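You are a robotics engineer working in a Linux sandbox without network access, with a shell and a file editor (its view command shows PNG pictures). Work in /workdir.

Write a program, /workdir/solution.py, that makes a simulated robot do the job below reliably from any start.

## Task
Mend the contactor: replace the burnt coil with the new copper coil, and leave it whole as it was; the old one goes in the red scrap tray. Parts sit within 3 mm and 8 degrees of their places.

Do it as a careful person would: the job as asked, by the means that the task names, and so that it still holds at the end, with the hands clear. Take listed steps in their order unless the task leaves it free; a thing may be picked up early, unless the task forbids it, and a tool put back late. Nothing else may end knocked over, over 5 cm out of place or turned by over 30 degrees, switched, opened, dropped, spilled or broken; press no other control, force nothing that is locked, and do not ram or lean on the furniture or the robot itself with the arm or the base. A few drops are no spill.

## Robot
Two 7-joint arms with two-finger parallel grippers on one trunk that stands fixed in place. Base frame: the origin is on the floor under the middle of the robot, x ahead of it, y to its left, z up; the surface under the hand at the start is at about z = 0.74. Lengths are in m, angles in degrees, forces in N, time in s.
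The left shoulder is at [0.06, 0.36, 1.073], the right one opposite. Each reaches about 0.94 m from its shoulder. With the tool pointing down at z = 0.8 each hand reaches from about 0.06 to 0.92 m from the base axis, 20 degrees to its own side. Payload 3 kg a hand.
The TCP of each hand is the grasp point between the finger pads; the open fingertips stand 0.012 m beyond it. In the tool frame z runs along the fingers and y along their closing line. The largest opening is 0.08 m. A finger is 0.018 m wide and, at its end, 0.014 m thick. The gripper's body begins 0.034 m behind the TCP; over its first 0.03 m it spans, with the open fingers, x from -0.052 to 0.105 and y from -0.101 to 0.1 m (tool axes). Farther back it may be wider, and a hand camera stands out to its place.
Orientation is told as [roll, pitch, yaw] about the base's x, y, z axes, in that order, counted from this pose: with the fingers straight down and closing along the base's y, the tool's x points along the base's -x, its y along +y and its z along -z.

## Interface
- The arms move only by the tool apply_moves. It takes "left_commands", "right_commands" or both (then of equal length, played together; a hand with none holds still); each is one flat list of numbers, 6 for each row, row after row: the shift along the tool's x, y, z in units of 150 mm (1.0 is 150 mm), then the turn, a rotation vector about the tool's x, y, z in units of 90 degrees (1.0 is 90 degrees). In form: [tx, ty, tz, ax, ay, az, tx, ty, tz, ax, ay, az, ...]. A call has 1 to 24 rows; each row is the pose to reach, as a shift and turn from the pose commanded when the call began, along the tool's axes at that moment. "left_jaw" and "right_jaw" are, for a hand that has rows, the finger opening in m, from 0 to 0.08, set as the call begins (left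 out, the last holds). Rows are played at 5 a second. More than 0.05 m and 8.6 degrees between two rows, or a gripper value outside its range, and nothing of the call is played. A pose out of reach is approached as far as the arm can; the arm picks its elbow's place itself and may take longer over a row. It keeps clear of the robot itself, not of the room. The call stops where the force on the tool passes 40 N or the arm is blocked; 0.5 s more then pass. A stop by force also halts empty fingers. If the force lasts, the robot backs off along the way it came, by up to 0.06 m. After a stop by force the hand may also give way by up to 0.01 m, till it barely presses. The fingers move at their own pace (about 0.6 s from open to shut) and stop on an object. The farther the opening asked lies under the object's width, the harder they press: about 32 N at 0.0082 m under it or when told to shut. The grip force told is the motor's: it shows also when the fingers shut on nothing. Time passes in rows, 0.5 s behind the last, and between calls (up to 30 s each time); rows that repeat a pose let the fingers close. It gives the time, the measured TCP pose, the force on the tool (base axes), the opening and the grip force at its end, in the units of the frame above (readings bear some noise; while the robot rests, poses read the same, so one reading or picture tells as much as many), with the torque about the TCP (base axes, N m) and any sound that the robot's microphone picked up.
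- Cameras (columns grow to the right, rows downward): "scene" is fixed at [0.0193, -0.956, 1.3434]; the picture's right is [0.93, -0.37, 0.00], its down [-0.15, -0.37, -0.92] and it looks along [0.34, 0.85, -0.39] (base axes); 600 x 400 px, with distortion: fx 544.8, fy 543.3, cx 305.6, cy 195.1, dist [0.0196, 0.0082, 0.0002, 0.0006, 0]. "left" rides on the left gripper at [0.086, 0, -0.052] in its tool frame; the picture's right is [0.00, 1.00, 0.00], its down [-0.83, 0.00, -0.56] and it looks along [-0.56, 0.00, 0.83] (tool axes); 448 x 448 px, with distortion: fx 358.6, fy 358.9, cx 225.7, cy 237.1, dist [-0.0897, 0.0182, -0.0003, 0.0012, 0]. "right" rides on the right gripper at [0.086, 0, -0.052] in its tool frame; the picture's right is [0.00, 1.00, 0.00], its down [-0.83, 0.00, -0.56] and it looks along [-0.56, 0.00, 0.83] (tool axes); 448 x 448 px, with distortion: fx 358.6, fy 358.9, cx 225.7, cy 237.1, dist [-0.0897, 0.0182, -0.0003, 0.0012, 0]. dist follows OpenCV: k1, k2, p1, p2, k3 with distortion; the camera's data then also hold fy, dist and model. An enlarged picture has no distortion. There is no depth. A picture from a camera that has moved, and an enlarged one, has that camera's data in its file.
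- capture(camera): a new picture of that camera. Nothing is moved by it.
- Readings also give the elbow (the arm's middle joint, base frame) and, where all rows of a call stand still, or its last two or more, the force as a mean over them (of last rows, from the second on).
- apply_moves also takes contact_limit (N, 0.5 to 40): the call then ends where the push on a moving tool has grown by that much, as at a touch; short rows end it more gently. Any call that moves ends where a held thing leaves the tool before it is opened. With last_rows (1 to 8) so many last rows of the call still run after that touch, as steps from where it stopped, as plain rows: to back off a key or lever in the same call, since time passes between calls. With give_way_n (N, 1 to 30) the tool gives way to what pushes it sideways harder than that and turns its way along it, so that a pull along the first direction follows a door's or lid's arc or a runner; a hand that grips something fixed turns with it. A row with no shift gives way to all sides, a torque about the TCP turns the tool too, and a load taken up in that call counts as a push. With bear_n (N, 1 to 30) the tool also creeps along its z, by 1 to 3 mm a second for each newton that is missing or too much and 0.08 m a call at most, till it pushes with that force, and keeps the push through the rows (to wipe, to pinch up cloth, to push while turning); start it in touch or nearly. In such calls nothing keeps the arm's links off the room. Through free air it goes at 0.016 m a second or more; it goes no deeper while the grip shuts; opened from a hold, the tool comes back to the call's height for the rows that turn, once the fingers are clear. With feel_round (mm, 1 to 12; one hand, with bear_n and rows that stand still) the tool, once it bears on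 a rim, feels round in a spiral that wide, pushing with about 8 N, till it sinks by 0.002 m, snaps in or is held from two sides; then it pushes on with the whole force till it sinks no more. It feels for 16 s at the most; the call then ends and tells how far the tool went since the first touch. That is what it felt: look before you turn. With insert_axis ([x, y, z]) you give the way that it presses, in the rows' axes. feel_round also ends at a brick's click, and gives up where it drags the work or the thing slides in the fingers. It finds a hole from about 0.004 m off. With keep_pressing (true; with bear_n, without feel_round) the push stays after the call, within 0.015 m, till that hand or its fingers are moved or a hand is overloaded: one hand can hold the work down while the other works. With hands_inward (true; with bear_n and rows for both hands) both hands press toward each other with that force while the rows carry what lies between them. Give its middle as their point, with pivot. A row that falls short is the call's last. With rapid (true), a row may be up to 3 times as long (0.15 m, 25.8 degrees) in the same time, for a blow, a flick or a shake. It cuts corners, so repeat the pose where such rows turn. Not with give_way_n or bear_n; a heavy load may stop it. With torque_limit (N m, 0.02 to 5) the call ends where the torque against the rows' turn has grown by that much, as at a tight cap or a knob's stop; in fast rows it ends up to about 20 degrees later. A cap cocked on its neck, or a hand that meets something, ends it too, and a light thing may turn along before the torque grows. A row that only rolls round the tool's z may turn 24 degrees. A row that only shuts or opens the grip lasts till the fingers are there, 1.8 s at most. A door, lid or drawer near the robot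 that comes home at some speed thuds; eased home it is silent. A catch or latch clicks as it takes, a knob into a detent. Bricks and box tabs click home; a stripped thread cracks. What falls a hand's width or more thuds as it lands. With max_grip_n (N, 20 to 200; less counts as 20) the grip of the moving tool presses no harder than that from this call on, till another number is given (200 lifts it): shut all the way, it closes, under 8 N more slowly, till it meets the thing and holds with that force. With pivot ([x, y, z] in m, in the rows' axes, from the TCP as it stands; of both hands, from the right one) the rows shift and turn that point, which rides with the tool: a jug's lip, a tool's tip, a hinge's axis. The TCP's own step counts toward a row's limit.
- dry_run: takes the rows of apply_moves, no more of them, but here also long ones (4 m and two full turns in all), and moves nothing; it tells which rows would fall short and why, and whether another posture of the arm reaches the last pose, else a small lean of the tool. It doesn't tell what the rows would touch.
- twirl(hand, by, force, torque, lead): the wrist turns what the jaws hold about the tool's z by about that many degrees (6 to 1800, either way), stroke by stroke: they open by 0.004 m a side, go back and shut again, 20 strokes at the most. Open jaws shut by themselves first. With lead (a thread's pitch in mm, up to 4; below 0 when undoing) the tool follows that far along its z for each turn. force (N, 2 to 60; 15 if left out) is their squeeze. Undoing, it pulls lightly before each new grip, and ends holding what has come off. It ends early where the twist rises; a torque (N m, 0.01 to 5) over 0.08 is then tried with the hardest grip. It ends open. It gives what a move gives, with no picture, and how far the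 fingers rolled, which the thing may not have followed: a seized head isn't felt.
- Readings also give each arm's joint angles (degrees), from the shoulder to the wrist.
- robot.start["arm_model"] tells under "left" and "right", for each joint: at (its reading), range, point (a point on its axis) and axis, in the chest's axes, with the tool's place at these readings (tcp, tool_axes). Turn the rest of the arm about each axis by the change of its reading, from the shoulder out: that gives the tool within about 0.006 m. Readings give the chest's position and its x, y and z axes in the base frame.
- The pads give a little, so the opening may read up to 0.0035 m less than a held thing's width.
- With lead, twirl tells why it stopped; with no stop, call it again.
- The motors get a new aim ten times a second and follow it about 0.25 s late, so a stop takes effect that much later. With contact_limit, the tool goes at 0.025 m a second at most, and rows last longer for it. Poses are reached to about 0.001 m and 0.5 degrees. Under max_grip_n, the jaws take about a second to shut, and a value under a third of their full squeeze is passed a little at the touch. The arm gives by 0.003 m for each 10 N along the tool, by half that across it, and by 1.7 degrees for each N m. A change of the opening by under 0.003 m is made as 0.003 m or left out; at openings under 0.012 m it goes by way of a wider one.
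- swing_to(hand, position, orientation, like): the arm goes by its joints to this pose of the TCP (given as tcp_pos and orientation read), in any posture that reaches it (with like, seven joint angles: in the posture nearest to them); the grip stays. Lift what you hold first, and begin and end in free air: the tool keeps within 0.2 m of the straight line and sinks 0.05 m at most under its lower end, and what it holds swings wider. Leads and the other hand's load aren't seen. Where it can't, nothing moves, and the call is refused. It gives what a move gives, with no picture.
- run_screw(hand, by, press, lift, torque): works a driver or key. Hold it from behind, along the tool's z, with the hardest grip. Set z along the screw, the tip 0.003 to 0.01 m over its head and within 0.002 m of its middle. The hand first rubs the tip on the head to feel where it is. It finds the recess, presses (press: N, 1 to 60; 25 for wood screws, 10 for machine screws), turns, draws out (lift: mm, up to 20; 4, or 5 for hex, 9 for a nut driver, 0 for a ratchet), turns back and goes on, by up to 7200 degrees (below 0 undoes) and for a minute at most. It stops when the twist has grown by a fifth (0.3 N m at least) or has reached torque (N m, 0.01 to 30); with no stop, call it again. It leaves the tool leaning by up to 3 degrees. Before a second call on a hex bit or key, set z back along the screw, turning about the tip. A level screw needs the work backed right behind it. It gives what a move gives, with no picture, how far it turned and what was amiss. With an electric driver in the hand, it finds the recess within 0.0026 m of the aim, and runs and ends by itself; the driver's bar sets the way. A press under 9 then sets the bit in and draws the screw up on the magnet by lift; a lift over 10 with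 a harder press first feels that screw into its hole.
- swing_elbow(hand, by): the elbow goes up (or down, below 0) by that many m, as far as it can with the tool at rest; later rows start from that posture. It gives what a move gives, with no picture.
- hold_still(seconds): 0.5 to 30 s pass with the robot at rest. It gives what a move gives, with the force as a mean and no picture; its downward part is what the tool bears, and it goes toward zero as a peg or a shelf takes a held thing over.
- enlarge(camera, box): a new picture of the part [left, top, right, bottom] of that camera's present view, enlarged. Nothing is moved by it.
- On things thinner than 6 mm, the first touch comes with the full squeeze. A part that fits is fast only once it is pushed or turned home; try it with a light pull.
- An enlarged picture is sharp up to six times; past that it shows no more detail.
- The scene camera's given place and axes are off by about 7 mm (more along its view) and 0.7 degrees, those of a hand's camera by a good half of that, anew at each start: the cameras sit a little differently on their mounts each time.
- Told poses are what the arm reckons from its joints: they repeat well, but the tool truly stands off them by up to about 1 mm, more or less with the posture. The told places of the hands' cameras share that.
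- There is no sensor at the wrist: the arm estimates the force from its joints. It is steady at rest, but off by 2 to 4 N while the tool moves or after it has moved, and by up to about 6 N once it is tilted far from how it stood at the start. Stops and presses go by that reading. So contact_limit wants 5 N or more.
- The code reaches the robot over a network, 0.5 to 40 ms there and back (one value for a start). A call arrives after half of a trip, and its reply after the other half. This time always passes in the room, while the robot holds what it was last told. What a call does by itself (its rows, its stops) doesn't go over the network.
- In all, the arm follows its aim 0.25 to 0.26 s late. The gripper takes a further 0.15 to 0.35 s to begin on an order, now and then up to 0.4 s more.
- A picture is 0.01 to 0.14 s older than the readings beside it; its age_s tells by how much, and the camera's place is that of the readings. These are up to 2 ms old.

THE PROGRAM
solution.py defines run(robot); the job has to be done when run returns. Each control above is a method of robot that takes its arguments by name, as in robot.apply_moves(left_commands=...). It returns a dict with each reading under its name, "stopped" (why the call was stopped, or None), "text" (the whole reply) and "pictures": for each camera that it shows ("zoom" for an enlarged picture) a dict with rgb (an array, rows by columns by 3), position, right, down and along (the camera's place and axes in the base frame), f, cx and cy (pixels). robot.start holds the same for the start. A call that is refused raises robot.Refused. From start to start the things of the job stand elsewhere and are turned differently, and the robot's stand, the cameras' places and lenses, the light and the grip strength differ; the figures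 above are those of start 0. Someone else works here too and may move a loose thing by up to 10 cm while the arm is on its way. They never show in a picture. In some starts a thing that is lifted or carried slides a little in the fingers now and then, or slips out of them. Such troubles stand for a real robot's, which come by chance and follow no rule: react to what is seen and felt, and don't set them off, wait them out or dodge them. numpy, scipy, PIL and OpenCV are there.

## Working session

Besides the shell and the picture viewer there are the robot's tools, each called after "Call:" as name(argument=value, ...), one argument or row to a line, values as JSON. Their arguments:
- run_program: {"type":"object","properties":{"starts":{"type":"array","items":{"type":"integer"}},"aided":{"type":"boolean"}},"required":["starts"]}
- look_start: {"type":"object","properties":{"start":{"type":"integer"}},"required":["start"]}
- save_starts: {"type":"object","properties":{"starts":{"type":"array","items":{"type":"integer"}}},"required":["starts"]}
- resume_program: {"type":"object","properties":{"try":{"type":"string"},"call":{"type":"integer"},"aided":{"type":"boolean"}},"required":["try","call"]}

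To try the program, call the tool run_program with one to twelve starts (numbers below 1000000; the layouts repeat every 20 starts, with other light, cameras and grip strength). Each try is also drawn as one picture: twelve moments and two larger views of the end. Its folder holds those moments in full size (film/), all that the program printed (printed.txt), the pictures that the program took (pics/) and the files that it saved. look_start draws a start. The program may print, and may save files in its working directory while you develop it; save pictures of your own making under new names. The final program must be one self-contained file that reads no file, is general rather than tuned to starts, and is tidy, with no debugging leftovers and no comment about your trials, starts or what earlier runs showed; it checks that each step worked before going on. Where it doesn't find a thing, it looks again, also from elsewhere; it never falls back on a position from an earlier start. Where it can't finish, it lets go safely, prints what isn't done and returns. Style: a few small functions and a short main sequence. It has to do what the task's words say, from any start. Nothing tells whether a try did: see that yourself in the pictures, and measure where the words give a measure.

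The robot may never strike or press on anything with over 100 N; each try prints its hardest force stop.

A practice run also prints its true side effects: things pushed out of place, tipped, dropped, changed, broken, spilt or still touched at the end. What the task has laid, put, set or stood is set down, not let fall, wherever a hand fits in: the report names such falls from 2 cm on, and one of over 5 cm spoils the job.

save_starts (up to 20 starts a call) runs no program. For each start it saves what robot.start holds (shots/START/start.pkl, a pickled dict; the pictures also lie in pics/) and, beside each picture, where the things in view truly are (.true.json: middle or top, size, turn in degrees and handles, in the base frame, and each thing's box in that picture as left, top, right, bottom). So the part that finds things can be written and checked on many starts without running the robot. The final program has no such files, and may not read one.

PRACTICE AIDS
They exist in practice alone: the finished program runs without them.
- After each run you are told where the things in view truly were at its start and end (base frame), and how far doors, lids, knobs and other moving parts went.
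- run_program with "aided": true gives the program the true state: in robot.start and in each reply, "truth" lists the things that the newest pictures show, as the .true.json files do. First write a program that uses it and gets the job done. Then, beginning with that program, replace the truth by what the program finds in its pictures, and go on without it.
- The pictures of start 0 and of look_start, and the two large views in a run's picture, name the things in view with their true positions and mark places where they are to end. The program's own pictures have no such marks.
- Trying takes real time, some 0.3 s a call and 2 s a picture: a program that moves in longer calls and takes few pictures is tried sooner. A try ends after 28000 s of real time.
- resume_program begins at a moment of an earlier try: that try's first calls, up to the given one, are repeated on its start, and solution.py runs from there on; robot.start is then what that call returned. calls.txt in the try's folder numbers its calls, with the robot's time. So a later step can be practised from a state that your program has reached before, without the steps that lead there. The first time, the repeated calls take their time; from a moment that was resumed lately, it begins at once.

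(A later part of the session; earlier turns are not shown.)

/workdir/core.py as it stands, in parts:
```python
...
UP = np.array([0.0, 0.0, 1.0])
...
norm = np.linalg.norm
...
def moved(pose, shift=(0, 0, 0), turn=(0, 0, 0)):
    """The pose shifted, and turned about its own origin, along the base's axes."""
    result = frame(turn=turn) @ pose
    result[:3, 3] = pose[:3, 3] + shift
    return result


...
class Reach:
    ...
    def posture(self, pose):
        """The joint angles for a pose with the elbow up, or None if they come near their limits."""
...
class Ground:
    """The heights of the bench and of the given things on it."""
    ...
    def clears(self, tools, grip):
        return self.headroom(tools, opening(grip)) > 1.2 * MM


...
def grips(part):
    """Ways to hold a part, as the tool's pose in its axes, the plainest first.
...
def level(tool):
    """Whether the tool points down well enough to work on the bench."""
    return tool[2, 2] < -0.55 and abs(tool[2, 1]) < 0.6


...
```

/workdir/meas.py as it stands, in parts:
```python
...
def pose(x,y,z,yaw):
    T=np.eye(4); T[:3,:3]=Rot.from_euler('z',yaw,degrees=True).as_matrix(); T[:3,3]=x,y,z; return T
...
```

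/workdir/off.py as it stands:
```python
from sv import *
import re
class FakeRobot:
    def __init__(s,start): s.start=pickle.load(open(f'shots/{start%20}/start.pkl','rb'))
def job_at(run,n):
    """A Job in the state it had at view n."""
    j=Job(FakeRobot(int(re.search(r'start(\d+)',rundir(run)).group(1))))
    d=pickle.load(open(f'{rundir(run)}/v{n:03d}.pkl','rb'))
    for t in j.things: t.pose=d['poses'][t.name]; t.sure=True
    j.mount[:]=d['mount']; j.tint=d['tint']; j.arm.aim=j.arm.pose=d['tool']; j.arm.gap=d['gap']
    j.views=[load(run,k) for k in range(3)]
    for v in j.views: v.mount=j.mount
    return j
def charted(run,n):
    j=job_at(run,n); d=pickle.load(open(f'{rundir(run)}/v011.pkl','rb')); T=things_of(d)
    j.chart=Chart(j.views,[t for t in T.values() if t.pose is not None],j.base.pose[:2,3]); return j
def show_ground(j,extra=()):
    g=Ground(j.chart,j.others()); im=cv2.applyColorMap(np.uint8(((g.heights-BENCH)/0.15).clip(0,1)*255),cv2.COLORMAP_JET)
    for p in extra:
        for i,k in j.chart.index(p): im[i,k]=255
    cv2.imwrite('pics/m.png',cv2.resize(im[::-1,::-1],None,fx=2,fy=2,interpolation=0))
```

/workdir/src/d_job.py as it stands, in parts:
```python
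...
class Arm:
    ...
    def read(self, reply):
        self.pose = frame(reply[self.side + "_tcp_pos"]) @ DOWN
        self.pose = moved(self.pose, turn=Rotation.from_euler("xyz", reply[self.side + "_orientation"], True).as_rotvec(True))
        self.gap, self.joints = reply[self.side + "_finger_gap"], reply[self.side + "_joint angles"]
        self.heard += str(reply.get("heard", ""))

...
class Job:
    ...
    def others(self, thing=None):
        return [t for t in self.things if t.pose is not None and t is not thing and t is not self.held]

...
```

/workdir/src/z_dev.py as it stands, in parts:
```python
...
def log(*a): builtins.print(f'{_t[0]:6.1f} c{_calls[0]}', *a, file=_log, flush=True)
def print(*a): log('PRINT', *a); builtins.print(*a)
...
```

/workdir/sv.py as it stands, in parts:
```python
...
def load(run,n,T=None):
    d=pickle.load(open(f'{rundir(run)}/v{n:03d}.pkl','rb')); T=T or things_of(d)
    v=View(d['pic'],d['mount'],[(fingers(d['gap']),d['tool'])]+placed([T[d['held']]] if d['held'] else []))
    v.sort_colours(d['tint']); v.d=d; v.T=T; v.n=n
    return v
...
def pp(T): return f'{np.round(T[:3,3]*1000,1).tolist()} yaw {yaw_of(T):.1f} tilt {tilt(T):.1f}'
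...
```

Call:
run_program(
  starts=[50,51,52,53,54,55,56,57,58,59,60,61],
  aided=true,
)

```text
start 50: the program crashed; ended at 594 s after 421 calls; force stops 0; side effects: contactor carrier is still touched; picture: runs/022_start50/film.png
truly, at the start (base frame, m): copper coil middle [0.564, -0.164, 0.754], turned 163.0 degrees; blue contact carrier middle [0.54, 0.03, 0.821], turned -90.0 degrees; contactor hood middle [0.54, 0.03, 0.792], turned -90.0 degrees; red scrap tray top [0.455, -0.169, 0.744], turned 86.0 degrees; red scrap tray middle [0.455, -0.169, 0.755], turned 86.0 degrees; leaflet middle [0.83, -0.083, 0.873], turned -102.0 degrees
truly, at the end (base frame, m): copper coil middle [0.541, 0.03, 0.773], turned -90.0 degrees; return spring middle [0.54, 0.03, 0.794], turned -90.0 degrees; moving core middle [0.501, 0.176, 0.748], turned 86.0 degrees; blue contact carrier middle [0.421, 0.121, 0.754], turned -89.0 degrees; contactor hood middle [0.66, 0.225, 0.78], turned -90.0 degrees; burnt coil middle [0.453, -0.169, 0.758], turned -90.0 degrees; red scrap tray top [0.455, -0.169, 0.744], turned 86.0 degrees; red scrap tray middle [0.455, -0.169, 0.755], turned 86.0 degrees
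Trying again: the core is not in the fingers.
Traceback (most recent call last):
  File "solution.py", line 1236, in run
    try: _run(_Robot(robot))
         ~~~~^^^^^^^^^^^^^^^
  File "solution.py", line 1157, in run
    if not job.step():
           ~~~~~~~~^^
  File "solution.py", line 1135, in step
    self.carry_out(*move)
    ~~~~~~~~~~~~~~^^^^^^^
  File "solution.py", line 1124, in carry_out
    return self.put(place, where)
           ~~~~~~~~^^^^^^^^^^^^^^
  File "solution.py", line 1257, in put
    return _put(self, place, where)
  File "solution.py", line 1071, in put
    self.let_go()
    ~~~~~~~~~~~^^
  File "solution.py", line 1049, in let_go
    self.arm.go(jaw=opening(self.grip), wait=4)
    ~~~~~~~~~~~^^^^^^^^^^^^^^^^^^^^^^^^^^^^^^^^
  File "solution.py", line 698, in go
    return self.play(poses + [start] * wait, **options)
           ~~~~~~~~~^^^^^^^^^^^^^^^^^^^^^^^^^^^^^^^^^^^
  File "solution.py", line 680, in play
    reply = self.robot.apply_moves(**orders)
  File "solution.py", line 1199, in call
    if time.process_time() - _t0 > _CPU or _calls[0] > _CALLS: raise SystemError('dev limit')
                                                               ^^^^^^^^^^^^^^^^^^^^^^^^^^^^^^
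SystemError: dev limit

start 51: the program ran to its end; ended at 382 s after 218 calls; force stops 0; side effects: none; picture: runs/022_start51/film.png
truly, at the start (base frame, m): copper coil middle [0.383, 0.127, 0.754], turned -22.0 degrees; blue contact carrier middle [0.49, 0.13, 0.821], turned -90.0 degrees; contactor hood middle [0.49, 0.13, 0.792], turned -90.0 degrees; red scrap tray middle [0.539, -0.047, 0.755], turned -148.0 degrees; leaflet middle [0.806, 0.176, 0.873], turned -100.0 degrees
truly, at the end (base frame, m): blue contact carrier middle [0.49, 0.131, 0.821], turned -90.0 degrees; contactor hood middle [0.49, 0.13, 0.792], turned -90.0 degrees; burnt coil middle [0.54, -0.045, 0.758], turned -90.0 degrees; red scrap tray top [0.539, -0.047, 0.744], turned -148.0 degrees; red scrap tray middle [0.539, -0.047, 0.755], turned -148.0 degrees; leaflet middle [0.806, 0.176, 0.873], turned -100.0 degrees
Trying again: the new coil is not in the fingers.
The contactor is mended and the burnt coil is in the scrap tray.

start 52: the program ran to its end; ended at 348 s after 216 calls; force stops 0; side effects: none; picture: runs/022_start52/film.png
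truly, at the start (base frame, m): copper coil middle [0.582, 0.014, 0.754], turned -150.0 degrees; blue contact carrier middle [0.49, 0.08, 0.821], turned -90.0 degrees; contactor hood middle [0.49, 0.08, 0.792], turned -90.0 degrees; red scrap tray top [0.459, -0.066, 0.744], turned -76.0 degrees; leaflet middle [0.765, 0.033, 0.873], turned -77.0 degrees; red scrap tray middle [0.459, -0.066, 0.755], turned -76.0 degrees
truly, at the end (base frame, m): copper coil middle [0.491, 0.081, 0.773], turned -90.0 degrees; blue contact carrier middle [0.491, 0.08, 0.821], turned -90.0 degrees; contactor hood middle [0.49, 0.08, 0.792], turned -90.0 degrees; burnt coil middle [0.459, -0.066, 0.758], turned -90.0 degrees; red scrap tray top [0.459, -0.066, 0.744], turned -76.0 degrees; red scrap tray middle [0.459, -0.066, 0.755], turned -76.0 degrees; leaflet middle [0.765, 0.033, 0.873], turned -77.0 degrees
Trying again: the spring is not in the fingers.
The contactor is mended and the burnt coil is in the scrap tray.

start 53: the program crashed; ended at 758 s after 421 calls; force stops 0; side effects: none; picture: runs/022_start53/film.png
truly, at the start (base frame, m): copper coil middle [0.559, 0.185, 0.754], turned 23.0 degrees; blue contact carrier middle [0.49, 0.08, 0.821], turned -90.0 degrees; contactor hood middle [0.49, 0.08, 0.792], turned -90.0 degrees; red scrap tray top [0.45, -0.101, 0.744], turned -111.0 degrees; red scrap tray middle [0.45, -0.101, 0.755], turned -111.0 degrees; leaflet middle [0.793, -0.037, 0.873], turned -69.0 degrees
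truly, at the end (base frame, m): copper coil middle [0.489, 0.081, 0.773], turned 90.0 degrees; return spring middle [0.489, 0.08, 0.794], turned -90.0 degrees; moving core middle [0.489, 0.081, 0.796], turned -90.0 degrees; blue contact carrier middle [0.489, 0.081, 0.821], turned -90.0 degrees; contactor hood middle [0.55, 0.275, 0.78], turned -84.0 degrees; burnt coil middle [0.449, -0.101, 0.758], turned -90.0 degrees; red scrap tray top [0.45, -0.101, 0.744], turned -111.0 degrees; leaflet middle [0.793, -0.037, 0.873], turned -69.0 degrees; red scrap tray middle [0.45, -0.101, 0.755], turned -111.0 degrees
Trying again: the hood is not in the fingers.
Trying again: the core is not in the fingers.
Trying again: the carrier is not in the fingers.
Traceback (most recent call last):
  File "solution.py", line 1236, in run
    try: _run(_Robot(robot))
         ~~~~^^^^^^^^^^^^^^^
  File "solution.py", line 1157, in run
    if not job.step():
           ~~~~~~~~^^
  File "solution.py", line 1135, in step
    self.carry_out(*move)
    ~~~~~~~~~~~~~~^^^^^^^
  File "solution.py", line 1123, in carry_out
    self.take(part, grip)
    ~~~~~~~~~^^^^^^^^^^^^
  File "solution.py", line 999, in take
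    self.travel(moved(part.pose @ grip.tool, 0.06 * UP), jaw=opening(grip))
    ~~~~~~~~~~~^^^^^^^^^^^^^^^^^^^^^^^^^^^^^^^^^^^^^^^^^^^^^^^^^^^^^^^^^^^^
  File "solution.py", line 768, in travel
    self.go(*(path if self.held else path[::2]), path[-1], end, step=0.025 if self.held else 0.045, wait=1, **options)
    ~~~~~~~^^^^^^^^^^^^^^^^^^^^^^^^^^^^^^^^^^^^^^^^^^^^^^^^^^^^^^^^^^^^^^^^^^^^^^^^^^^^^^^^^^^^^^^^^^^^^^^^^^^^^^^^^^^
  File "solution.py", line 730, in go
    stop = self.arm.go(*goals, **options)
  File "solution.py", line 698, in go
    return self.play(poses + [start] * wait, **options)
           ~~~~~~~~~^^^^^^^^^^^^^^^^^^^^^^^^^^^^^^^^^^^
  File "solution.py", line 680, in play
    reply = self.robot.apply_moves(**orders)
  File "solution.py", line 1199, in call
    if time.process_time() - _t0 > _CPU or _calls[0] > _CALLS: raise SystemError('dev limit')
                                                               ^^^^^^^^^^^^^^^^^^^^^^^^^^^^^^
SystemError: dev limit

start 54: the program ran to its end; ended at 342 s after 204 calls; force stops 0; side effects: none; picture: runs/022_start54/film.png
truly, at the start (base frame, m): copper coil middle [0.372, 0.033, 0.754], turned -166.0 degrees; blue contact carrier middle [0.44, 0.13, 0.821], turned -90.0 degrees; contactor hood middle [0.44, 0.13, 0.792], turned -90.0 degrees; red scrap tray top [0.464, -0.105, 0.744], turned 54.0 degrees; red scrap tray middle [0.464, -0.105, 0.755], turned 54.0 degrees; leaflet middle [0.764, 0.043, 0.873], turned -94.0 degrees
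truly, at the end (base frame, m): blue contact carrier middle [0.441, 0.13, 0.821], turned -90.0 degrees; contactor hood middle [0.44, 0.13, 0.792], turned -90.0 degrees; burnt coil middle [0.463, -0.105, 0.758], turned -91.0 degrees; red scrap tray top [0.464, -0.105, 0.744], turned 54.0 degrees; red scrap tray middle [0.464, -0.105, 0.755], turned 54.0 degrees; leaflet middle [0.764, 0.043, 0.873], turned -94.0 degrees
Trying again: the burnt coil is not in the fingers.
Trying again: the new coil is not in the fingers.
The contactor is mended and the burnt coil is in the scrap tray.

start 55: the program crashed; ended at 573 s after 421 calls; force stops 0; side effects: contactor hood is still touched; picture: runs/022_start55/film.png
truly, at the start (base frame, m): copper coil middle [0.367, 0.185, 0.754], turned -152.0 degrees; blue contact carrier middle [0.44, 0.08, 0.821], turned -90.0 degrees; contactor hood middle [0.44, 0.08, 0.792], turned -90.0 degrees; red scrap tray top [0.453, -0.081, 0.744], turned -124.0 degrees; red scrap tray middle [0.453, -0.081, 0.755], turned -124.0 degrees; leaflet middle [0.662, 0.098, 0.873], turned -89.0 degrees
truly, at the end (base frame, m): copper coil middle [0.332, 0.253, 0.754], turned -149.0 degrees; return spring middle [0.32, -0.131, 0.747], turned -90.0 degrees; moving core middle [0.32, 0.005, 0.757], turned -90.0 degrees; blue contact carrier middle [0.365, -0.221, 0.754], turned -90.0 degrees; contactor hood middle [0.47, 0.29, 0.792], turned -89.0 degrees; burnt coil middle [0.454, -0.08, 0.758], turned -90.0 degrees; red scrap tray top [0.454, -0.081, 0.744], turned -124.0 degrees; leaflet middle [0.662, 0.098, 0.873], turned -89.0 degrees; red scrap tray middle [0.454, -0.081, 0.755], turned -124.0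 degrees
Trying again: the new coil is not where it was.
Trying again: the hood is not in the fingers.
Traceback (most recent call last):
  File "solution.py", line 1236, in run
    try: _run(_Robot(robot))
         ~~~~^^^^^^^^^^^^^^^
  File "solution.py", line 1157, in run
    if not job.step():
           ~~~~~~~~^^
  File "solution.py", line 1135, in step
    self.carry_out(*move)
    ~~~~~~~~~~~~~~^^^^^^^
  File "solution.py", line 1124, in carry_out
    return self.put(place, where)
           ~~~~~~~~^^^^^^^^^^^^^^
  File "solution.py", line 1257, in put
    return _put(self, place, where)
  File "solution.py", line 1062, in put
    short = self.insert(place) if where == "seat" else self.lower(place)
                                                       ~~~~~~~~~~^^^^^^^
  File "solution.py", line 1216, in g
    r = f(*a, **k)
  File "solution.py", line 1031, in lower
    self.arm.go(moved(tool, -0.0005 * UP), step=0.003, wait=1, contact_limit=force)
    ~~~~~~~~~~~^^^^^^^^^^^^^^^^^^^^^^^^^^^^^^^^^^^^^^^^^^^^^^^^^^^^^^^^^^^^^^^^^^^^
  File "solution.py", line 698, in go
    return self.play(poses + [start] * wait, **options)
           ~~~~~~~~~^^^^^^^^^^^^^^^^^^^^^^^^^^^^^^^^^^^
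  File "solution.py", line 680, in play
    reply = self.robot.apply_moves(**orders)
  File "solution.py", line 1199, in call
    if time.process_time() - _t0 > _CPU or _calls[0] > _CALLS: raise SystemError('dev limit')
                                                               ^^^^^^^^^^^^^^^^^^^^^^^^^^^^^^
SystemError: dev limit

start 56: the program ran to its end; ended at 342 s after 207 calls; force stops 0; side effects: none; picture: runs/022_start56/film.png
truly, at the start (base frame, m): copper coil middle [0.591, 0.061, 0.754], turned -28.0 degrees; blue contact carrier middle [0.49, 0.18, 0.821], turned -90.0 degrees; contactor hood middle [0.49, 0.18, 0.792], turned -90.0 degrees; red scrap tray top [0.397, 0.013, 0.744], turned 171.0 degrees; red scrap tray middle [0.397, 0.013, 0.755], turned 171.0 degrees
truly, at the end (base frame, m): blue contact carrier middle [0.49, 0.18, 0.821], turned -90.0 degrees; contactor hood middle [0.49, 0.18, 0.792], turned -90.0 degrees; burnt coil middle [0.397, 0.014, 0.758], turned -90.0 degrees; red scrap tray top [0.396, 0.013, 0.744], turned 171.0 degrees; red scrap tray middle [0.396, 0.013, 0.755], turned 171.0 degrees
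Trying again: the burnt coil is not in the fingers.
Trying again: the new coil is not in the fingers.
The contactor is mended and the burnt coil is in the scrap tray.

start 57: the program ran to its end; ended at 312 s after 192 calls; force stops 0; side effects: none; picture: runs/022_start57/film.png
truly, at the start (base frame, m): copper coil middle [0.497, 0.019, 0.754], turned 108.0 degrees; blue contact carrier middle [0.44, 0.13, 0.821], turned -90.0 degrees; contactor hood middle [0.44, 0.13, 0.792], turned -90.0 degrees; red scrap tray top [0.376, -0.085, 0.744], turned -112.0 degrees; red scrap tray middle [0.376, -0.085, 0.755], turned -112.0 degrees; leaflet middle [0.741, 0.131, 0.873], turned -73.0 degrees
truly, at the end (base frame, m): copper coil middle [0.44, 0.131, 0.773], turned 90.0 degrees; return spring middle [0.44, 0.13, 0.794], turned -90.0 degrees; moving core middle [0.44, 0.131, 0.796], turned -90.0 degrees; blue contact carrier middle [0.44, 0.13, 0.821], turned -90.0 degrees; contactor hood middle [0.522, 0.317, 0.78], turned 16.0 degrees; burnt coil middle [0.375, -0.085, 0.758], turned -90.0 degrees; red scrap tray top [0.376, -0.085, 0.744], turned -112.0 degrees; red scrap tray middle [0.376, -0.085, 0.755], turned -112.0 degrees; leaflet middle [0.741, 0.131, 0.873], turned -73.0 degrees
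Trying again: the hood is not in the fingers.
Not finished: there is no way to take the hood to the seat.

start 58: the program crashed; ended at 740 s after 421 calls; force stops 0; side effects: none; picture: runs/022_start58/film.png
truly, at the start (base frame, m): copper coil middle [0.554, 0.146, 0.754], turned 37.0 degrees; blue contact carrier middle [0.44, 0.13, 0.821], turned -90.0 degrees; contactor hood middle [0.44, 0.13, 0.792], turned -90.0 degrees; red scrap tray top [0.506, -0.011, 0.744], turned 16.0 degrees; red scrap tray middle [0.506, -0.011, 0.755], turned 16.0 degrees; leaflet middle [0.719, 0.187, 0.873], turned -88.0 degrees
truly, at the end (base frame, m): copper coil middle [0.337, -0.199, 0.76], turned -36.0 degrees; return spring middle [0.44, -0.155, 0.747], turned -90.0 degrees; moving core middle [0.365, -0.094, 0.757], turned -90.0 degrees; blue contact carrier middle [0.335, 0.011, 0.754], turned -90.0 degrees; contactor hood middle [0.515, 0.325, 0.78], turned -90.0 degrees; burnt coil middle [0.507, -0.011, 0.758], turned -90.0 degrees; red scrap tray top [0.506, -0.011, 0.744], turned 16.0 degrees; red scrap tray middle [0.506, -0.011, 0.755], turned 16.0 degrees
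Trying again: the new coil is not in the fingers.
Trying again: the new coil stops 10 mm over its place.
Trying again: the new coil is not where it was.
Trying again: the new coil is not where it was.
Trying again: the new coil is not where it was.
Trying again: the new coil is not where it was.
Trying again: the new coil is not where it was.
Trying again: the new coil is not where it was.
Trying again: the new coil is not where it was.
Trying again: the new coil is not where it was.
Trying again: the new coil is not where it was.
Trying again: the new coil is not where it was.
Trying again: the new coil is not where it was.
Trying again: the new coil is not where it was.
Trying again: the new coil is not where it was.
Trying again: the new coil is not where it was.
Trying again: the new coil is not where it was.
Traceback (most recent call last):
  File "solution.py", line 1236, in run
    try: _run(_Robot(robot))
         ~~~~^^^^^^^^^^^^^^^
  File "solution.py", line 1157, in run
    if not job.step():
           ~~~~~~~~^^
  File "solution.py", line 1131, in step
    self.find(thing)
    ~~~~~~~~~^^^^^^^
  File "solution.py", line 1216, in g
    r = f(*a, **k)
  File "solution.py", line 858, in find
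    close.append(self.inspect(thing, point))
                 ~~~~~~~~~~~~^^^^^^^^^^^^^^
  File "solution.py", line 1216, in g
    r = f(*a, **k)
  File "solution.py", line 829, in inspect
    views = self.look_at(point, (self.heading(), self.heading() + turn), 0.12 + 1.8 * thing.radius)
  File "solution.py", line 802, in look_at
    views.append(self.look())
                 ~~~~~~~~~^^
  File "solution.py", line 1216, in g
    r = f(*a, **k)
  File "solution.py", line 774, in look
    picture = self.robot.enlarge(camera="left", box=[0, 0, 448, 448])["pictures"]["zoom"]
              ~~~~~~~~~~~~~~~~~~^^^^^^^^^^^^^^^^^^^^^^^^^^^^^^^^^^^^^
  File "solution.py", line 1199, in call
    if time.process_time() - _t0 > _CPU or _calls[0] > _CALLS: raise SystemError('dev limit')
                                                               ^^^^^^^^^^^^^^^^^^^^^^^^^^^^^^
SystemError: dev limit

start 59: the program ran to its end; ended at 206 s after 123 calls; force stops 0; side effects: none; picture: runs/022_start59/film.png
truly, at the start (base frame, m): copper coil middle [0.534, 0.239, 0.754], turned 86.0 degrees; blue contact carrier middle [0.54, 0.13, 0.821], turned -90.0 degrees; contactor hood middle [0.54, 0.13, 0.792], turned -90.0 degrees; red scrap tray top [0.47, -0.159, 0.744], turned -129.0 degrees; red scrap tray middle [0.47, -0.159, 0.755], turned -129.0 degrees; leaflet middle [0.761, 0.185, 0.873], turned -96.0 degrees
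truly, at the end (base frame, m): copper coil middle [0.535, 0.201, 0.756], turned -83.0 degrees; return spring middle [0.405, 0.115, 0.747], turned -90.0 degrees; moving core middle [0.555, -0.019, 0.757], turned -60.0 degrees; blue contact carrier middle [0.45, 0.01, 0.754], turned -90.0 degrees; contactor hood middle [0.6, 0.356, 0.78], turned -90.0 degrees; burnt coil middle [0.469, -0.158, 0.758], turned -90.0 degrees; red scrap tray top [0.47, -0.159, 0.744], turned -129.0 degrees; leaflet middle [0.761, 0.185, 0.873], turned -96.0 degrees
Trying again: the new coil is not in the fingers.
Not finished: there is no way to take the new coil to the seat.

start 60: the program ran to its end; ended at 332 s after 194 calls; force stops 0; side effects: none; picture: runs/022_start60/film.png
truly, at the start (base frame, m): copper coil middle [0.396, 0.015, 0.754], turned 74.0 degrees; blue contact carrier middle [0.44, 0.13, 0.821], turned -90.0 degrees; contactor hood middle [0.44, 0.13, 0.792], turned -90.0 degrees; red scrap tray top [0.371, -0.121, 0.744], turned -83.0 degrees; leaflet middle [0.682, 0.102, 0.873], turned -75.0 degrees; red scrap tray middle [0.371, -0.121, 0.755], turned -83.0 degrees
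truly, at the end (base frame, m): copper coil middle [0.441, 0.13, 0.773], turned 90.0 degrees; return spring middle [0.44, 0.13, 0.794], turned -6.0 degrees; moving core middle [0.441, 0.13, 0.796], turned -90.0 degrees; blue contact carrier middle [0.441, 0.13, 0.821], turned -90.0 degrees; contactor hood middle [0.501, 0.237, 0.767], turned 11.0 degrees; burnt coil middle [0.372, -0.122, 0.758], turned -90.0 degrees; red scrap tray top [0.371, -0.121, 0.744], turned -83.0 degrees; leaflet middle [0.682, 0.102, 0.873], turned -75.0 degrees; red scrap tray middle [0.371, -0.121, 0.755], turned -83.0 degrees
Trying again: the hood is not in the fingers.
Trying again: the spring is not in the fingers.
Not finished: there is no way to take the hood to the seat.

start 61: the program ran to its end; ended at 471 s after 277 calls; force stops 0; side effects: none; picture: runs/022_start61/film.png
truly, at the start (base frame, m): copper coil middle [0.419, 0.128, 0.754], turned -17.0 degrees; blue contact carrier middle [0.49, 0.08, 0.821], turned -90.0 degrees; contactor hood middle [0.49, 0.08, 0.792], turned -90.0 degrees; red scrap tray top [0.461, -0.132, 0.744], turned -71.0 degrees; leaflet middle [0.758, 0.086, 0.873], turned -71.0 degrees; red scrap tray middle [0.461, -0.132, 0.755], turned -71.0 degrees
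truly, at the end (base frame, m): blue contact carrier middle [0.49, 0.081, 0.821], turned -90.0 degrees; contactor hood middle [0.49, 0.08, 0.792], turned -90.0 degrees; burnt coil middle [0.463, -0.132, 0.758], turned -90.0 degrees; red scrap tray top [0.461, -0.133, 0.744], turned -71.0 degrees; red scrap tray middle [0.461, -0.133, 0.755], turned -71.0 degrees; leaflet middle [0.758, 0.086, 0.873], turned -71.0 degrees
Trying again: the spring is not in the fingers.
Trying again: the arm fell short.
Trying again: the arm fell short.
Trying again: the arm fell short.
Trying again: the arm fell short.
Trying again: the arm fell short.
Trying again: the arm fell short.
Trying again: the arm fell short.
Trying again: the arm fell short.
Trying again: the arm fell short.
Trying again: the arm fell short.
Trying again: the arm fell short.
Trying again: the arm fell short.
The contactor is mended and the burnt coil is in the scrap tray.
```

```bash
cd /workdir; sed -i "s/raise SystemError('dev limit')/raise SystemExit(0)/" src/z_dev.py; for s in 50 53 55; do echo "== $s"; grep -E "PRINT|found|PLAN|ODD" runs/022_start$s/log.txt | awk '/DROP|not in the f/{f=1} f' | head -17 | cut -c1-175; done
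```

```text
== 50
 234.1 c145 PRINT DROP core [525.7, 85.5, 812.3] yaw 90.3 tilt 0.0 from base 58
 236.3 c146 PRINT Trying again: the core is not in the fingers.
 250.5 c154   found core [501.5, 175.0, 747.9] yaw 86.6 tilt 90.0 | err [0.5, -1.0, -0.1] true yaw 86.0 tilt 90
 263.2 c161   found spring [541.0, 29.7, 794.0] yaw 90.1 tilt 0.1 | err [1.0, -0.3, 0.0] true yaw -90.0 tilt 0
 263.2 c161 PRINT NO PLAN core seat
 263.2 c161 PLAN carrier bench -> bench cost 8.0 [420.6, 119.3, 754.0] yaw 90.1 tilt 0.0 cpu 24
 297.6 c183   found carrier [420.7, 119.4, 754.0] yaw 90.0 tilt 0.0 | err [0.7, -0.6, -0.0] true yaw -90.0 tilt 0
 297.6 c183 PRINT NO PLAN core seat
 297.6 c183 PLAN hood bench -> bench cost 0.0 [660.6, 224.3, 780.0] yaw 90.0 tilt 0.0 cpu 28
 320.0 c199 PRINT NO PLAN core seat
 320.0 c199 PLAN carrier bench -> bench cost 0.0 [420.6, 119.3, 754.0] yaw 90.0 tilt 0.0 cpu 29
 340.2 c214 PRINT NO PLAN core seat
 340.2 c214 PLAN carrier bench -> bench cost 0.0 [420.6, 119.3, 754.0] yaw 90.2 tilt 0.0 cpu 30
 358.7 c229 PRINT NO PLAN core seat
 358.7 c229 PLAN carrier bench -> bench cost 0.0 [420.6, 119.3, 754.0] yaw 90.2 tilt 0.0 cpu 31
 377.4 c244 PRINT NO PLAN core seat
 377.4 c244 PLAN carrier bench -> bench cost 0.0 [420.6, 119.3, 754.0] yaw 90.3 tilt 0.0 cpu 32
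== 53
  68.7 c34 PRINT DROP hood [521.7, 109.5, 900.8] yaw 94.6 tilt 0.1 from base 43
  70.8 c35 PRINT Trying again: the hood is not in the fingers.
  84.5 c43   found hood [612.5, -39.2, 766.7] yaw 103.1 tilt 90.1 | err [0.5, -0.2, -0.3] true yaw 103.0 tilt 90
  97.0 c49   found carrier [490.2, 80.3, 821.0] yaw 90.1 tilt 0.1 | err [0.2, 0.3, -0.0] true yaw -90.0 tilt 0
 110.3 c55   found new coil [556.1, 197.5, 754.0] yaw 44.2 tilt 0.0 | err [0.1, -0.5, -0.0] true yaw 44.0 tilt 0
 110.3 c55 PLAN carrier bench -> bench cost 0.0 [610.0, 290.0, 754.0] yaw 90.1 tilt 0.0 cpu 23
 149.7 c78   found core [490.0, 79.9, 795.8] yaw 89.9 tilt 0.1 | err [0.0, -0.1, -0.2] true yaw -90.0 tilt 0
 149.7 c78 PLAN core bench -> bench cost 0.0 [490.0, 275.0, 757.0] yaw 89.9 tilt 0.0 cpu 28
 162.5 c85 PRINT Trying again: the core is not in the fingers.
 175.7 c93   found core [491.2, 81.2, 795.7] yaw 90.1 tilt 0.1 | err [0.2, 0.2, -0.3] true yaw -90.0 tilt 0
 175.7 c93 PLAN core bench -> bench cost 0.0 [490.0, 275.0, 757.0] yaw 90.1 tilt 0.0 cpu 32
 211.0 c115   found spring [491.1, 80.6, 793.9] yaw 90.1 tilt 0.1 | err [0.1, -0.4, -0.1] true yaw -91.0 tilt 0
 211.0 c115 PLAN spring bench -> bench cost 0.0 [370.0, 20.0, 747.0] yaw 90.1 tilt 0.0 cpu 40
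 252.3 c137   found burnt coil [491.0, 80.7, 772.8] yaw 90.1 tilt 0.1 | err [0.0, -0.3, -0.2] true yaw -90.0 tilt 0
 252.3 c137 PLAN burnt coil tray -> tray cost 0.0 [449.8, -101.6, 757.6] yaw 90.1 tilt 0.0 cpu 44
 276.8 c152 PLAN new coil seat -> bench cost 4.0 [580.0, 185.0, 754.0] yaw 14.2 tilt 0.0 cpu 46
 312.8 c175   found new coil [579.3, 184.9, 754.0] yaw 14.4 tilt 0.0 | err [0.3, -0.1, -0.0] true yaw 14.0 tilt 0
== 55
 234.9 c141 PRINT DROP hood [470.0, 290.3, 800.0] yaw 90.2 tilt 0.0 from base 212
 236.8 c142 PRINT Trying again: the hood is not in the fingers.
 249.6 c150   found hood [470.3, 290.0, 779.9] yaw 90.2 tilt 0.1 | err [0.3, 1.0, -0.1] true yaw -90.0 tilt 0
 249.6 c150 PRINT NO PLAN new coil seat
 249.6 c150 PLAN hood bench -> bench cost 0.0 [470.2, 290.6, 780.0] yaw 90.2 tilt 0.0 cpu 26
 271.7 c165 PRINT NO PLAN new coil seat
 271.7 c165 PLAN hood bench -> bench cost 0.0 [470.2, 290.6, 780.0] yaw 90.4 tilt 0.0 cpu 28
 289.5 c180 PRINT NO PLAN new coil seat
 289.5 c180 PLAN hood bench -> bench cost 0.0 [470.2, 290.6, 780.0] yaw 90.4 tilt 0.0 cpu 29
 307.9 c195 PRINT NO PLAN new coil seat
 307.9 c195 PLAN hood bench -> bench cost 0.0 [470.2, 290.6, 780.0] yaw 90.4 tilt 0.0 cpu 30
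 325.6 c210 PRINT NO PLAN new coil seat
 325.6 c210 PLAN hood bench -> bench cost 0.0 [470.2, 290.6, 780.0] yaw 90.4 tilt 0.0 cpu 32
 343.9 c225 PRINT NO PLAN new coil seat
 343.9 c225 PLAN hood bench -> bench cost 0.0 [470.2, 290.6, 780.0] yaw 90.6 tilt 0.0 cpu 33
 361.7 c240 PRINT NO PLAN new coil seat
 361.7 c240 PLAN hood bench -> bench cost 0.0 [470.2, 290.6, 780.0] yaw 90.6 tilt 0.0 cpu 34
```

```bash
cd /workdir; grep -E "new coil" runs/022_start55/log.txt | head -12 | cut -c1-190; python - <<'EOF'
from off import *
st=pickle.load(open('shots/15/start.pkl','rb')); m=st['arm_model']['left']; print(np.round(m['range']),np.round(m['point'],3),m['at'])
import re
run='runs/022_start55'
n=[int(x) for x in re.findall(r'inspect v(\d+)',open(run+'/log.txt').read())]; print(n)
j=charted(run,n[3]+1); part=j.parts[0]; print(pp(part.pose))
g=Ground(j.chart,j.others(part))
for grip in grips(part):
    t=part.pose@grip.tool
    if level(t) and grip.cost%5 in (0,3) and grip.cost<35: print(grip.number,grip.cost,int(g.clears(t,grip)),j.reach.posture(t),j.reach.posture(moved(t,0.06*UP)) is not None,round(norm((t[:3,3]-0.2*t[:3,2])[:2]-j.reach.shoulder),3)) if norm((t[:3,3]-0.2*t[:3,2])[:2]-j.reach.shoulder)>0.32 else 0
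EOF
```

```text
  37.9 c20 FIND new coil
  50.5 c24   found new coil [366.4, 185.4, 754.0] yaw 28.7 tilt 0.0 | err [-0.6, 0.4, 0.0] true yaw -152.0 tilt 0
 170.4 c103 PLAN new coil seat -> bench cost 5.0 [395.2, 185.6, 754.0] yaw 28.7 tilt 0.0 cpu 17
 178.2 c107   follow v31 new coil  0 -28 0.13 d [0.2 0.9 0. ] [366.6, 186.3, 754.0] yaw 27.5 tilt 0.0 | err [26.6, -50.7, 0.0] true yaw -151.0 tilt 0
 178.2 c107 PRINT Trying again: the new coil is not where it was.
 179.3 c108 FIND new coil
 198.1 c115   found new coil [331.4, 254.3, 754.0] yaw 31.2 tilt 0.0 | err [-0.6, 1.3, 0.0] true yaw -149.0 tilt 0
 198.1 c115 PRINT NO PLAN new coil seat
 223.4 c132 PRINT NO PLAN new coil seat
 249.6 c150 PRINT NO PLAN new coil seat
 271.7 c165 PRINT NO PLAN new coil seat
 289.5 c180 PRINT NO PLAN new coil seat
[[-164.  164.]
 [ -99.   99.]
 [-164.  164.]
 [   6.  174.]
 [-164.  164.]
 [ -33.  179.]
 [-209.  119.]] [[0.06  0.36  0.   ]
 [0.06  0.36  0.   ]
 [0.034 0.361 0.315]
 [0.116 0.354 0.322]
 [0.489 0.321 0.201]
 [0.489 0.321 0.201]
 [0.576 0.313 0.094]] [2.42, -4.64, 2.74, 124.67, 0.33, 60.0, 5.04]
[8, 10, 33, 42]
[331.4, 254.3, 754.0] yaw 31.2 tilt 0.0
275 10.0 1 None False 0.34
723 10.0 0 None False 0.34
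1241 13.0 0 None False 0.321
1773 13.0 0 None False 0.321
289 15.0 0 [ 14.61828295  16.13156871  -0.00015952 155.92808962  37.61596477
  35.94618494   9.67962491] True 0.365
709 15.0 0 [  14.62264497   16.12534924   -0.00015943  155.93358984   37.6190684
   35.94633352 -170.31870178] True 0.365
1240 15.0 0 None False 0.32
1242 15.0 0 None False 0.321
1772 15.0 0 None False 0.32
1774 15.0 0 None False 0.321
279 18.0 1 None False 0.343
727 18.0 0 None False 0.343
1227 18.0 0 None False 0.351
1787 18.0 0 None False 0.351
303 20.0 0 [  9.77424727  20.03837773  -0.00000793 150.14162972  34.63759491
  47.77384414   8.67769612] True 0.389
695 20.0 0 [   9.77737847   20.03145971   -0.00000793  150.14733403   34.63970052
   47.77448209 -171.32066217] True 0.389
1226 20.0 0 None False 0.35
1228 20.0 0 None False 0.351
1786 20.0 0 None False 0.35
1788 20.0 0 None False 0.351
293 23.0 0 [ 13.42705479  14.20766206  -0.00010748 155.93127396  35.10647186
  37.60156239  11.34335525] True 0.369
713 23.0 0 [  13.43122146   14.20127553   -0.00010742  155.93680394   35.10922374
   37.60179623 -168.6547661 ] True 0.369
1213 23.0 0 [  26.68068823   16.83195757    0.00001391  154.25646625  -25.74603943
   37.81084649 -187.72961637] True 0.38
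1801 23.0 0 [ 26.68388505  16.83845467   0.00001391 154.25021384 -25.74367086
  37.81088725  -7.72880151] True 0.38
317 25.0 0 [  5.78744402  25.12596886  -0.00001199 143.63081705  32.36931379
  59.25940606   7.83631078] True 0.413
681 25.0 0 [   5.78959043   25.11875119   -0.00001199  143.63648984   32.37075677
   59.26043014 -172.16218895] True 0.413
1212 25.0 0 [  26.45358718   17.27958365    0.00001516  154.31307361  -26.21766395
   37.34260254 -187.41777662] True 0.378
1214 25.0 0 [  26.90376688   16.38954624    0.00001273  154.1931551   -25.28842429
   38.28253694 -188.03109275] True 0.381
1800 25.0 0 [ 26.45683025  17.2860391    0.00001516 154.30682199 -26.21520958
  37.34267547  -7.41701226] True 0.378
1802 25.0 0 [ 26.90691859  16.39608396   0.00001274 154.18690287 -25.28613777
  38.28254488  -8.03023013] True 0.381
307 28.0 0 [  8.68686191  18.69259632  -0.00021417 149.71803333  32.88897287
  49.36393212   9.69488727] True 0.396
699 28.0 0 [   8.68984341   18.68561      -0.00021407  149.72371061   32.89088095
   49.36466264 -170.30337674] True 0.396
1199 28.0 0 [  30.12679487   21.16008525    0.00002683  147.53253232  -23.73396845
   50.15675014 -187.04777236] True 0.408
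1815 28.0 0 [ 30.12903927  21.16712879   0.00002684 147.52628761 -23.73243359
  50.15624269  -7.04693705] True 0.408
1198 30.0 0 [  29.92592048   21.46123058    0.00002695  147.7004661   -24.06153709
   49.71231177 -186.84525727] True 0.406
1200 30.0 0 [  30.32457756   20.86406144    0.00002772  147.35944629  -23.41458461
   50.60244416 -187.24457252] True 0.409
1814 30.0 0 [ 29.92819541  21.46825762   0.00002696 147.69421218 -24.05996273
  49.71182705  -6.84443969] True 0.406
1816 30.0 0 [ 30.32679211  20.87112069   0.00002773 147.35321117 -23.41308773
  50.60191411  -7.24372053] True 0.409
321 33.0 0 [  4.77592637  24.31495135  -0.00000949 142.78705751  30.98248948
  60.77883178   8.63177219] True 0.421
685 33.0 0 [   4.77796969   24.3077295    -0.00000949  142.7926892    30.9838429
   60.77990311 -171.36671338] True 0.421
1185 33.0 0 [  32.91074337   26.58300209    0.00006793  140.19995079  -22.30132428
   62.07707093 -186.48468341] True 0.434
1829 33.0 0 [ 32.9122718   26.59023407   0.00006794 140.19389294 -22.3002968
  62.07616231  -6.48394208] True 0.434
```

```bash
cd /workdir; for s in 53 57 58 59 60 61; do echo "== $s"; grep -E "PRINT|found|PLAN|ODD" runs/022_start$s/log.txt | awk '/DROP|not in the f/{f=1} f' | if [ $s = 53 ]; then tail -n +18 | head -16; else head -13; fi | cut -c1-165; done
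```

```text
== 53
 312.8 c175 PLAN new coil seat -> seat cost 0.0 [490.0, 80.0, 773.0] yaw 90.0 tilt 0.1 cpu 50
 339.0 c190 PLAN spring seat -> seat cost 0.0 [490.0, 80.0, 794.0] yaw 90.0 tilt 0.1 cpu 50
 360.9 c206 PLAN core seat -> seat cost 0.0 [489.9, 80.3, 796.0] yaw 90.0 tilt 0.1 cpu 51
 384.4 c221 PLAN carrier seat -> seat cost 0.0 [489.5, 80.6, 821.0] yaw 90.0 tilt 0.1 cpu 52
 396.7 c229 PRINT Trying again: the carrier is not in the fingers.
 407.9 c237   found carrier [593.2, 250.8, 754.0] yaw 94.1 tilt 0.0 | err [0.2, -0.2, -0.0] true yaw -86.0 tilt 0
 407.9 c237 PLAN carrier seat -> seat cost 0.0 [489.5, 80.6, 821.0] yaw 90.0 tilt 0.1 cpu 54
 431.8 c252 PLAN hood seat -> bench cost 34.5 [610.0, 275.0, 780.0] yaw 108.7 tilt 0.0 cpu 55
 470.6 c274   found hood [610.5, 274.9, 780.0] yaw -71.2 tilt 180.0 | err [0.5, -0.1, 0.0] true yaw 109.0 tilt 180
 470.6 c274 PLAN hood seat -> bench cost 72.5 [595.0, 260.0, 766.7] yaw 124.8 tilt 90.0 cpu 60
 520.1 c298   found hood [595.0, 260.1, 766.8] yaw -55.7 tilt 90.0 | err [-0.0, 0.1, -0.2] true yaw -56.0 tilt 90
 520.1 c298 PLAN hood seat -> bench cost 30.5 [595.0, 275.0, 780.0] yaw 106.6 tilt 0.0 cpu 64
 569.2 c323   found hood [595.1, 275.0, 779.9] yaw -73.2 tilt 180.0 | err [0.1, -0.0, -0.1] true yaw 107.0 tilt 180
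 569.2 c323 PLAN hood seat -> bench cost 72.5 [595.0, 260.0, 766.7] yaw 123.2 tilt 90.0 cpu 69
 607.7 c341      ODD posture apply_moves [-48.2, 56.1, 61.3, 102.7, -24.4, 75.5, -124.0] [0.304, 0.5241, 1.216]
 613.6 c344      ODD posture swing_elbow [-27.0, 22.5, 34.0, 109.4, -15.6, 52.5, -132.7] [0.245, 0.4029, 1.3389]
== 57
 283.8 c176 PRINT DROP hood [453.3, 185.5, 883.0] yaw 90.0 tilt 0.2 from base 57
 285.9 c177 PRINT Trying again: the hood is not in the fingers.
 297.5 c185   found hood [522.4, 316.7, 779.8] yaw -164.3 tilt 179.9 | err [0.4, -0.3, -0.2] true yaw 16.0 tilt 180
 309.1 c191   found carrier [440.0, 129.9, 821.2] yaw 90.2 tilt 0.0 | err [-0.0, -0.1, 0.2] true yaw -90.0 tilt 0
 309.1 c191 PRINT NO PLAN hood seat
 309.1 c191 PRINT Not finished: there is no way to take the hood to the seat.
== 58
 186.2 c113 PRINT DROP new coil [465.6, 134.1, 810.6] yaw 78.1 tilt 0.1 from base 26
 188.4 c114 PRINT Trying again: the new coil is not in the fingers.
 203.0 c123   found new coil [542.3, 143.2, 754.0] yaw 109.2 tilt 180.0 | err [0.3, 0.2, -0.0] true yaw 109.0 tilt 180
 203.0 c123 PLAN new coil seat -> bench cost 83.5 [350.1, -199.5, 759.9] yaw 83.2 tilt 90.0 cpu 21
 247.3 c147   found new coil [351.7, -199.2, 759.6] yaw 83.4 tilt 90.0 | err [-0.3, 0.8, -0.4] true yaw 83.0 tilt 90
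 247.3 c147 PLAN new coil seat -> bench cost 25.5 [350.1, -199.5, 754.0] yaw 64.4 tilt 0.0 cpu 25
 268.3 c158 PRINT Trying again: the new coil stops 10 mm over its place.
 268.3 c158 PLAN new coil seat -> bench cost 25.5 [350.1, -199.5, 759.9] yaw 64.5 tilt 90.0 cpu 26
 294.8 c174   found new coil [341.0, -194.8, 759.8] yaw -115.4 tilt 90.0 | err [0.0, 0.2, -0.2] true yaw 64.0 tilt 90
 294.8 c174 PLAN new coil seat -> bench cost 32.0 [335.1, -199.5, 754.0] yaw -177.5 tilt 0.0 cpu 30
 337.5 c198   found new coil [335.1, -197.6, 754.0] yaw -177.7 tilt 180.0 | err [0.1, 0.4, -0.0] true yaw 2.0 tilt 180
 337.5 c198 PLAN new coil seat -> bench cost 81.5 [335.1, -199.5, 759.9] yaw 143.9 tilt 90.0 cpu 34
 365.4 c213      ODD posture apply_moves [-7.6, 65.1, 61.8, 120.6, -24.9, 19.5, -69.6] [0.3699, 0.328, 1.1709]
== 59
 187.5 c113 PRINT DROP new coil [537.8, 171.6, 815.1] yaw 88.6 tilt 0.1 from base 41
 189.6 c114 PRINT Trying again: the new coil is not in the fingers.
 202.7 c122   found new coil [535.1, 201.6, 756.0] yaw -83.3 tilt 173.6 | err [0.1, 0.6, -0.0] true yaw -83.0 tilt 175
 202.7 c122 PRINT NO PLAN new coil seat
 202.7 c122 PRINT Not finished: there is no way to take the new coil to the seat.
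== 60
  67.4 c34 PRINT DROP hood [444.0, 157.5, 887.9] yaw 93.9 tilt 0.1 from base 28
  69.6 c35 PRINT Trying again: the hood is not in the fingers.
  81.4 c43   found hood [501.3, 235.7, 766.9] yaw 11.2 tilt 90.0 | err [0.3, -1.3, -0.1] true yaw 11.0 tilt 90
  92.6 c49   found carrier [439.8, 129.7, 821.3] yaw 90.0 tilt 0.0 | err [-0.2, -0.3, 0.3] true yaw -90.0 tilt 0
  92.6 c49 PLAN carrier bench -> bench cost 0.0 [515.0, -5.4, 754.0] yaw 90.0 tilt 0.0 cpu 19
 130.8 c71   found core [439.6, 129.4, 796.0] yaw 90.5 tilt 0.0 | err [-0.4, -0.6, -0.0] true yaw -90.0 tilt 0
 130.8 c71 PLAN core bench -> bench cost 0.0 [530.0, -110.4, 757.0] yaw 120.5 tilt 0.0 cpu 23
 169.3 c93   found spring [439.4, 128.7, 794.0] yaw 90.2 tilt 0.1 | err [-0.6, -0.3, 0.0] true yaw -89.0 tilt 0
 169.3 c93 PLAN spring bench -> bench cost 0.0 [305.0, 24.6, 747.0] yaw 90.2 tilt 0.0 cpu 27
 185.4 c101 PRINT Trying again: the spring is not in the fingers.
 199.3 c109   found spring [304.2, 25.4, 747.0] yaw 6.0 tilt 0.0 | err [-0.8, -0.6, -0.0] true yaw -89.0 tilt 0
 213.1 c116   found burnt coil [439.8, 129.2, 773.2] yaw 90.1 tilt 0.1 | err [-0.2, -0.8, 0.2] true yaw -90.0 tilt 0
 213.1 c116 PLAN burnt coil tray -> tray cost 0.0 [371.6, -121.7, 758.0] yaw 90.1 tilt 0.0 cpu 32
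== 61
 139.1 c81 PRINT DROP spring [479.5, 53.4, 815.0] yaw 90.1 tilt 0.4 from base 29
 141.0 c82 PRINT Trying again: the spring is not in the fingers.
 155.2 c91   found spring [396.8, 58.9, 753.1] yaw 126.1 tilt 90.0 | err [-0.2, -0.1, 0.1] true yaw 127.0 tilt 90
 167.9 c98   found burnt coil [490.0, 80.8, 773.2] yaw 90.2 tilt 0.0 | err [0.0, 0.8, 0.2] true yaw -90.0 tilt 0
 167.9 c98 PLAN burnt coil tray -> tray cost 0.0 [461.6, -131.5, 757.9] yaw 90.2 tilt 0.0 cpu 32
 201.4 c113 PLAN new coil seat -> seat cost 0.0 [490.2, 80.5, 773.0] yaw 90.1 tilt 0.0 cpu 33
 228.3 c129 PLAN spring seat -> bench cost 27.0 [370.2, -234.5, 753.0] yaw 36.1 tilt 90.0 cpu 34
 267.5 c152   found spring [375.9, -231.7, 753.0] yaw 39.0 tilt 90.0 | err [-0.1, 0.3, -0.0] true yaw 38.0 tilt 90
 267.5 c152 PLAN spring seat -> bench cost 25.0 [370.2, -234.5, 753.0] yaw -81.0 tilt 90.0 cpu 37
 286.8 c161 PRINT Trying again: the arm fell short.
 286.8 c161 PLAN spring seat -> bench cost 25.0 [370.2, -234.5, 753.0] yaw -92.1 tilt 90.0 cpu 37
 288.1 c162 PRINT Trying again: the arm fell short.
 288.1 c162 PLAN spring seat -> bench cost 25.0 [370.2, -234.5, 753.0] yaw -89.1 tilt 90.0 cpu 38
```

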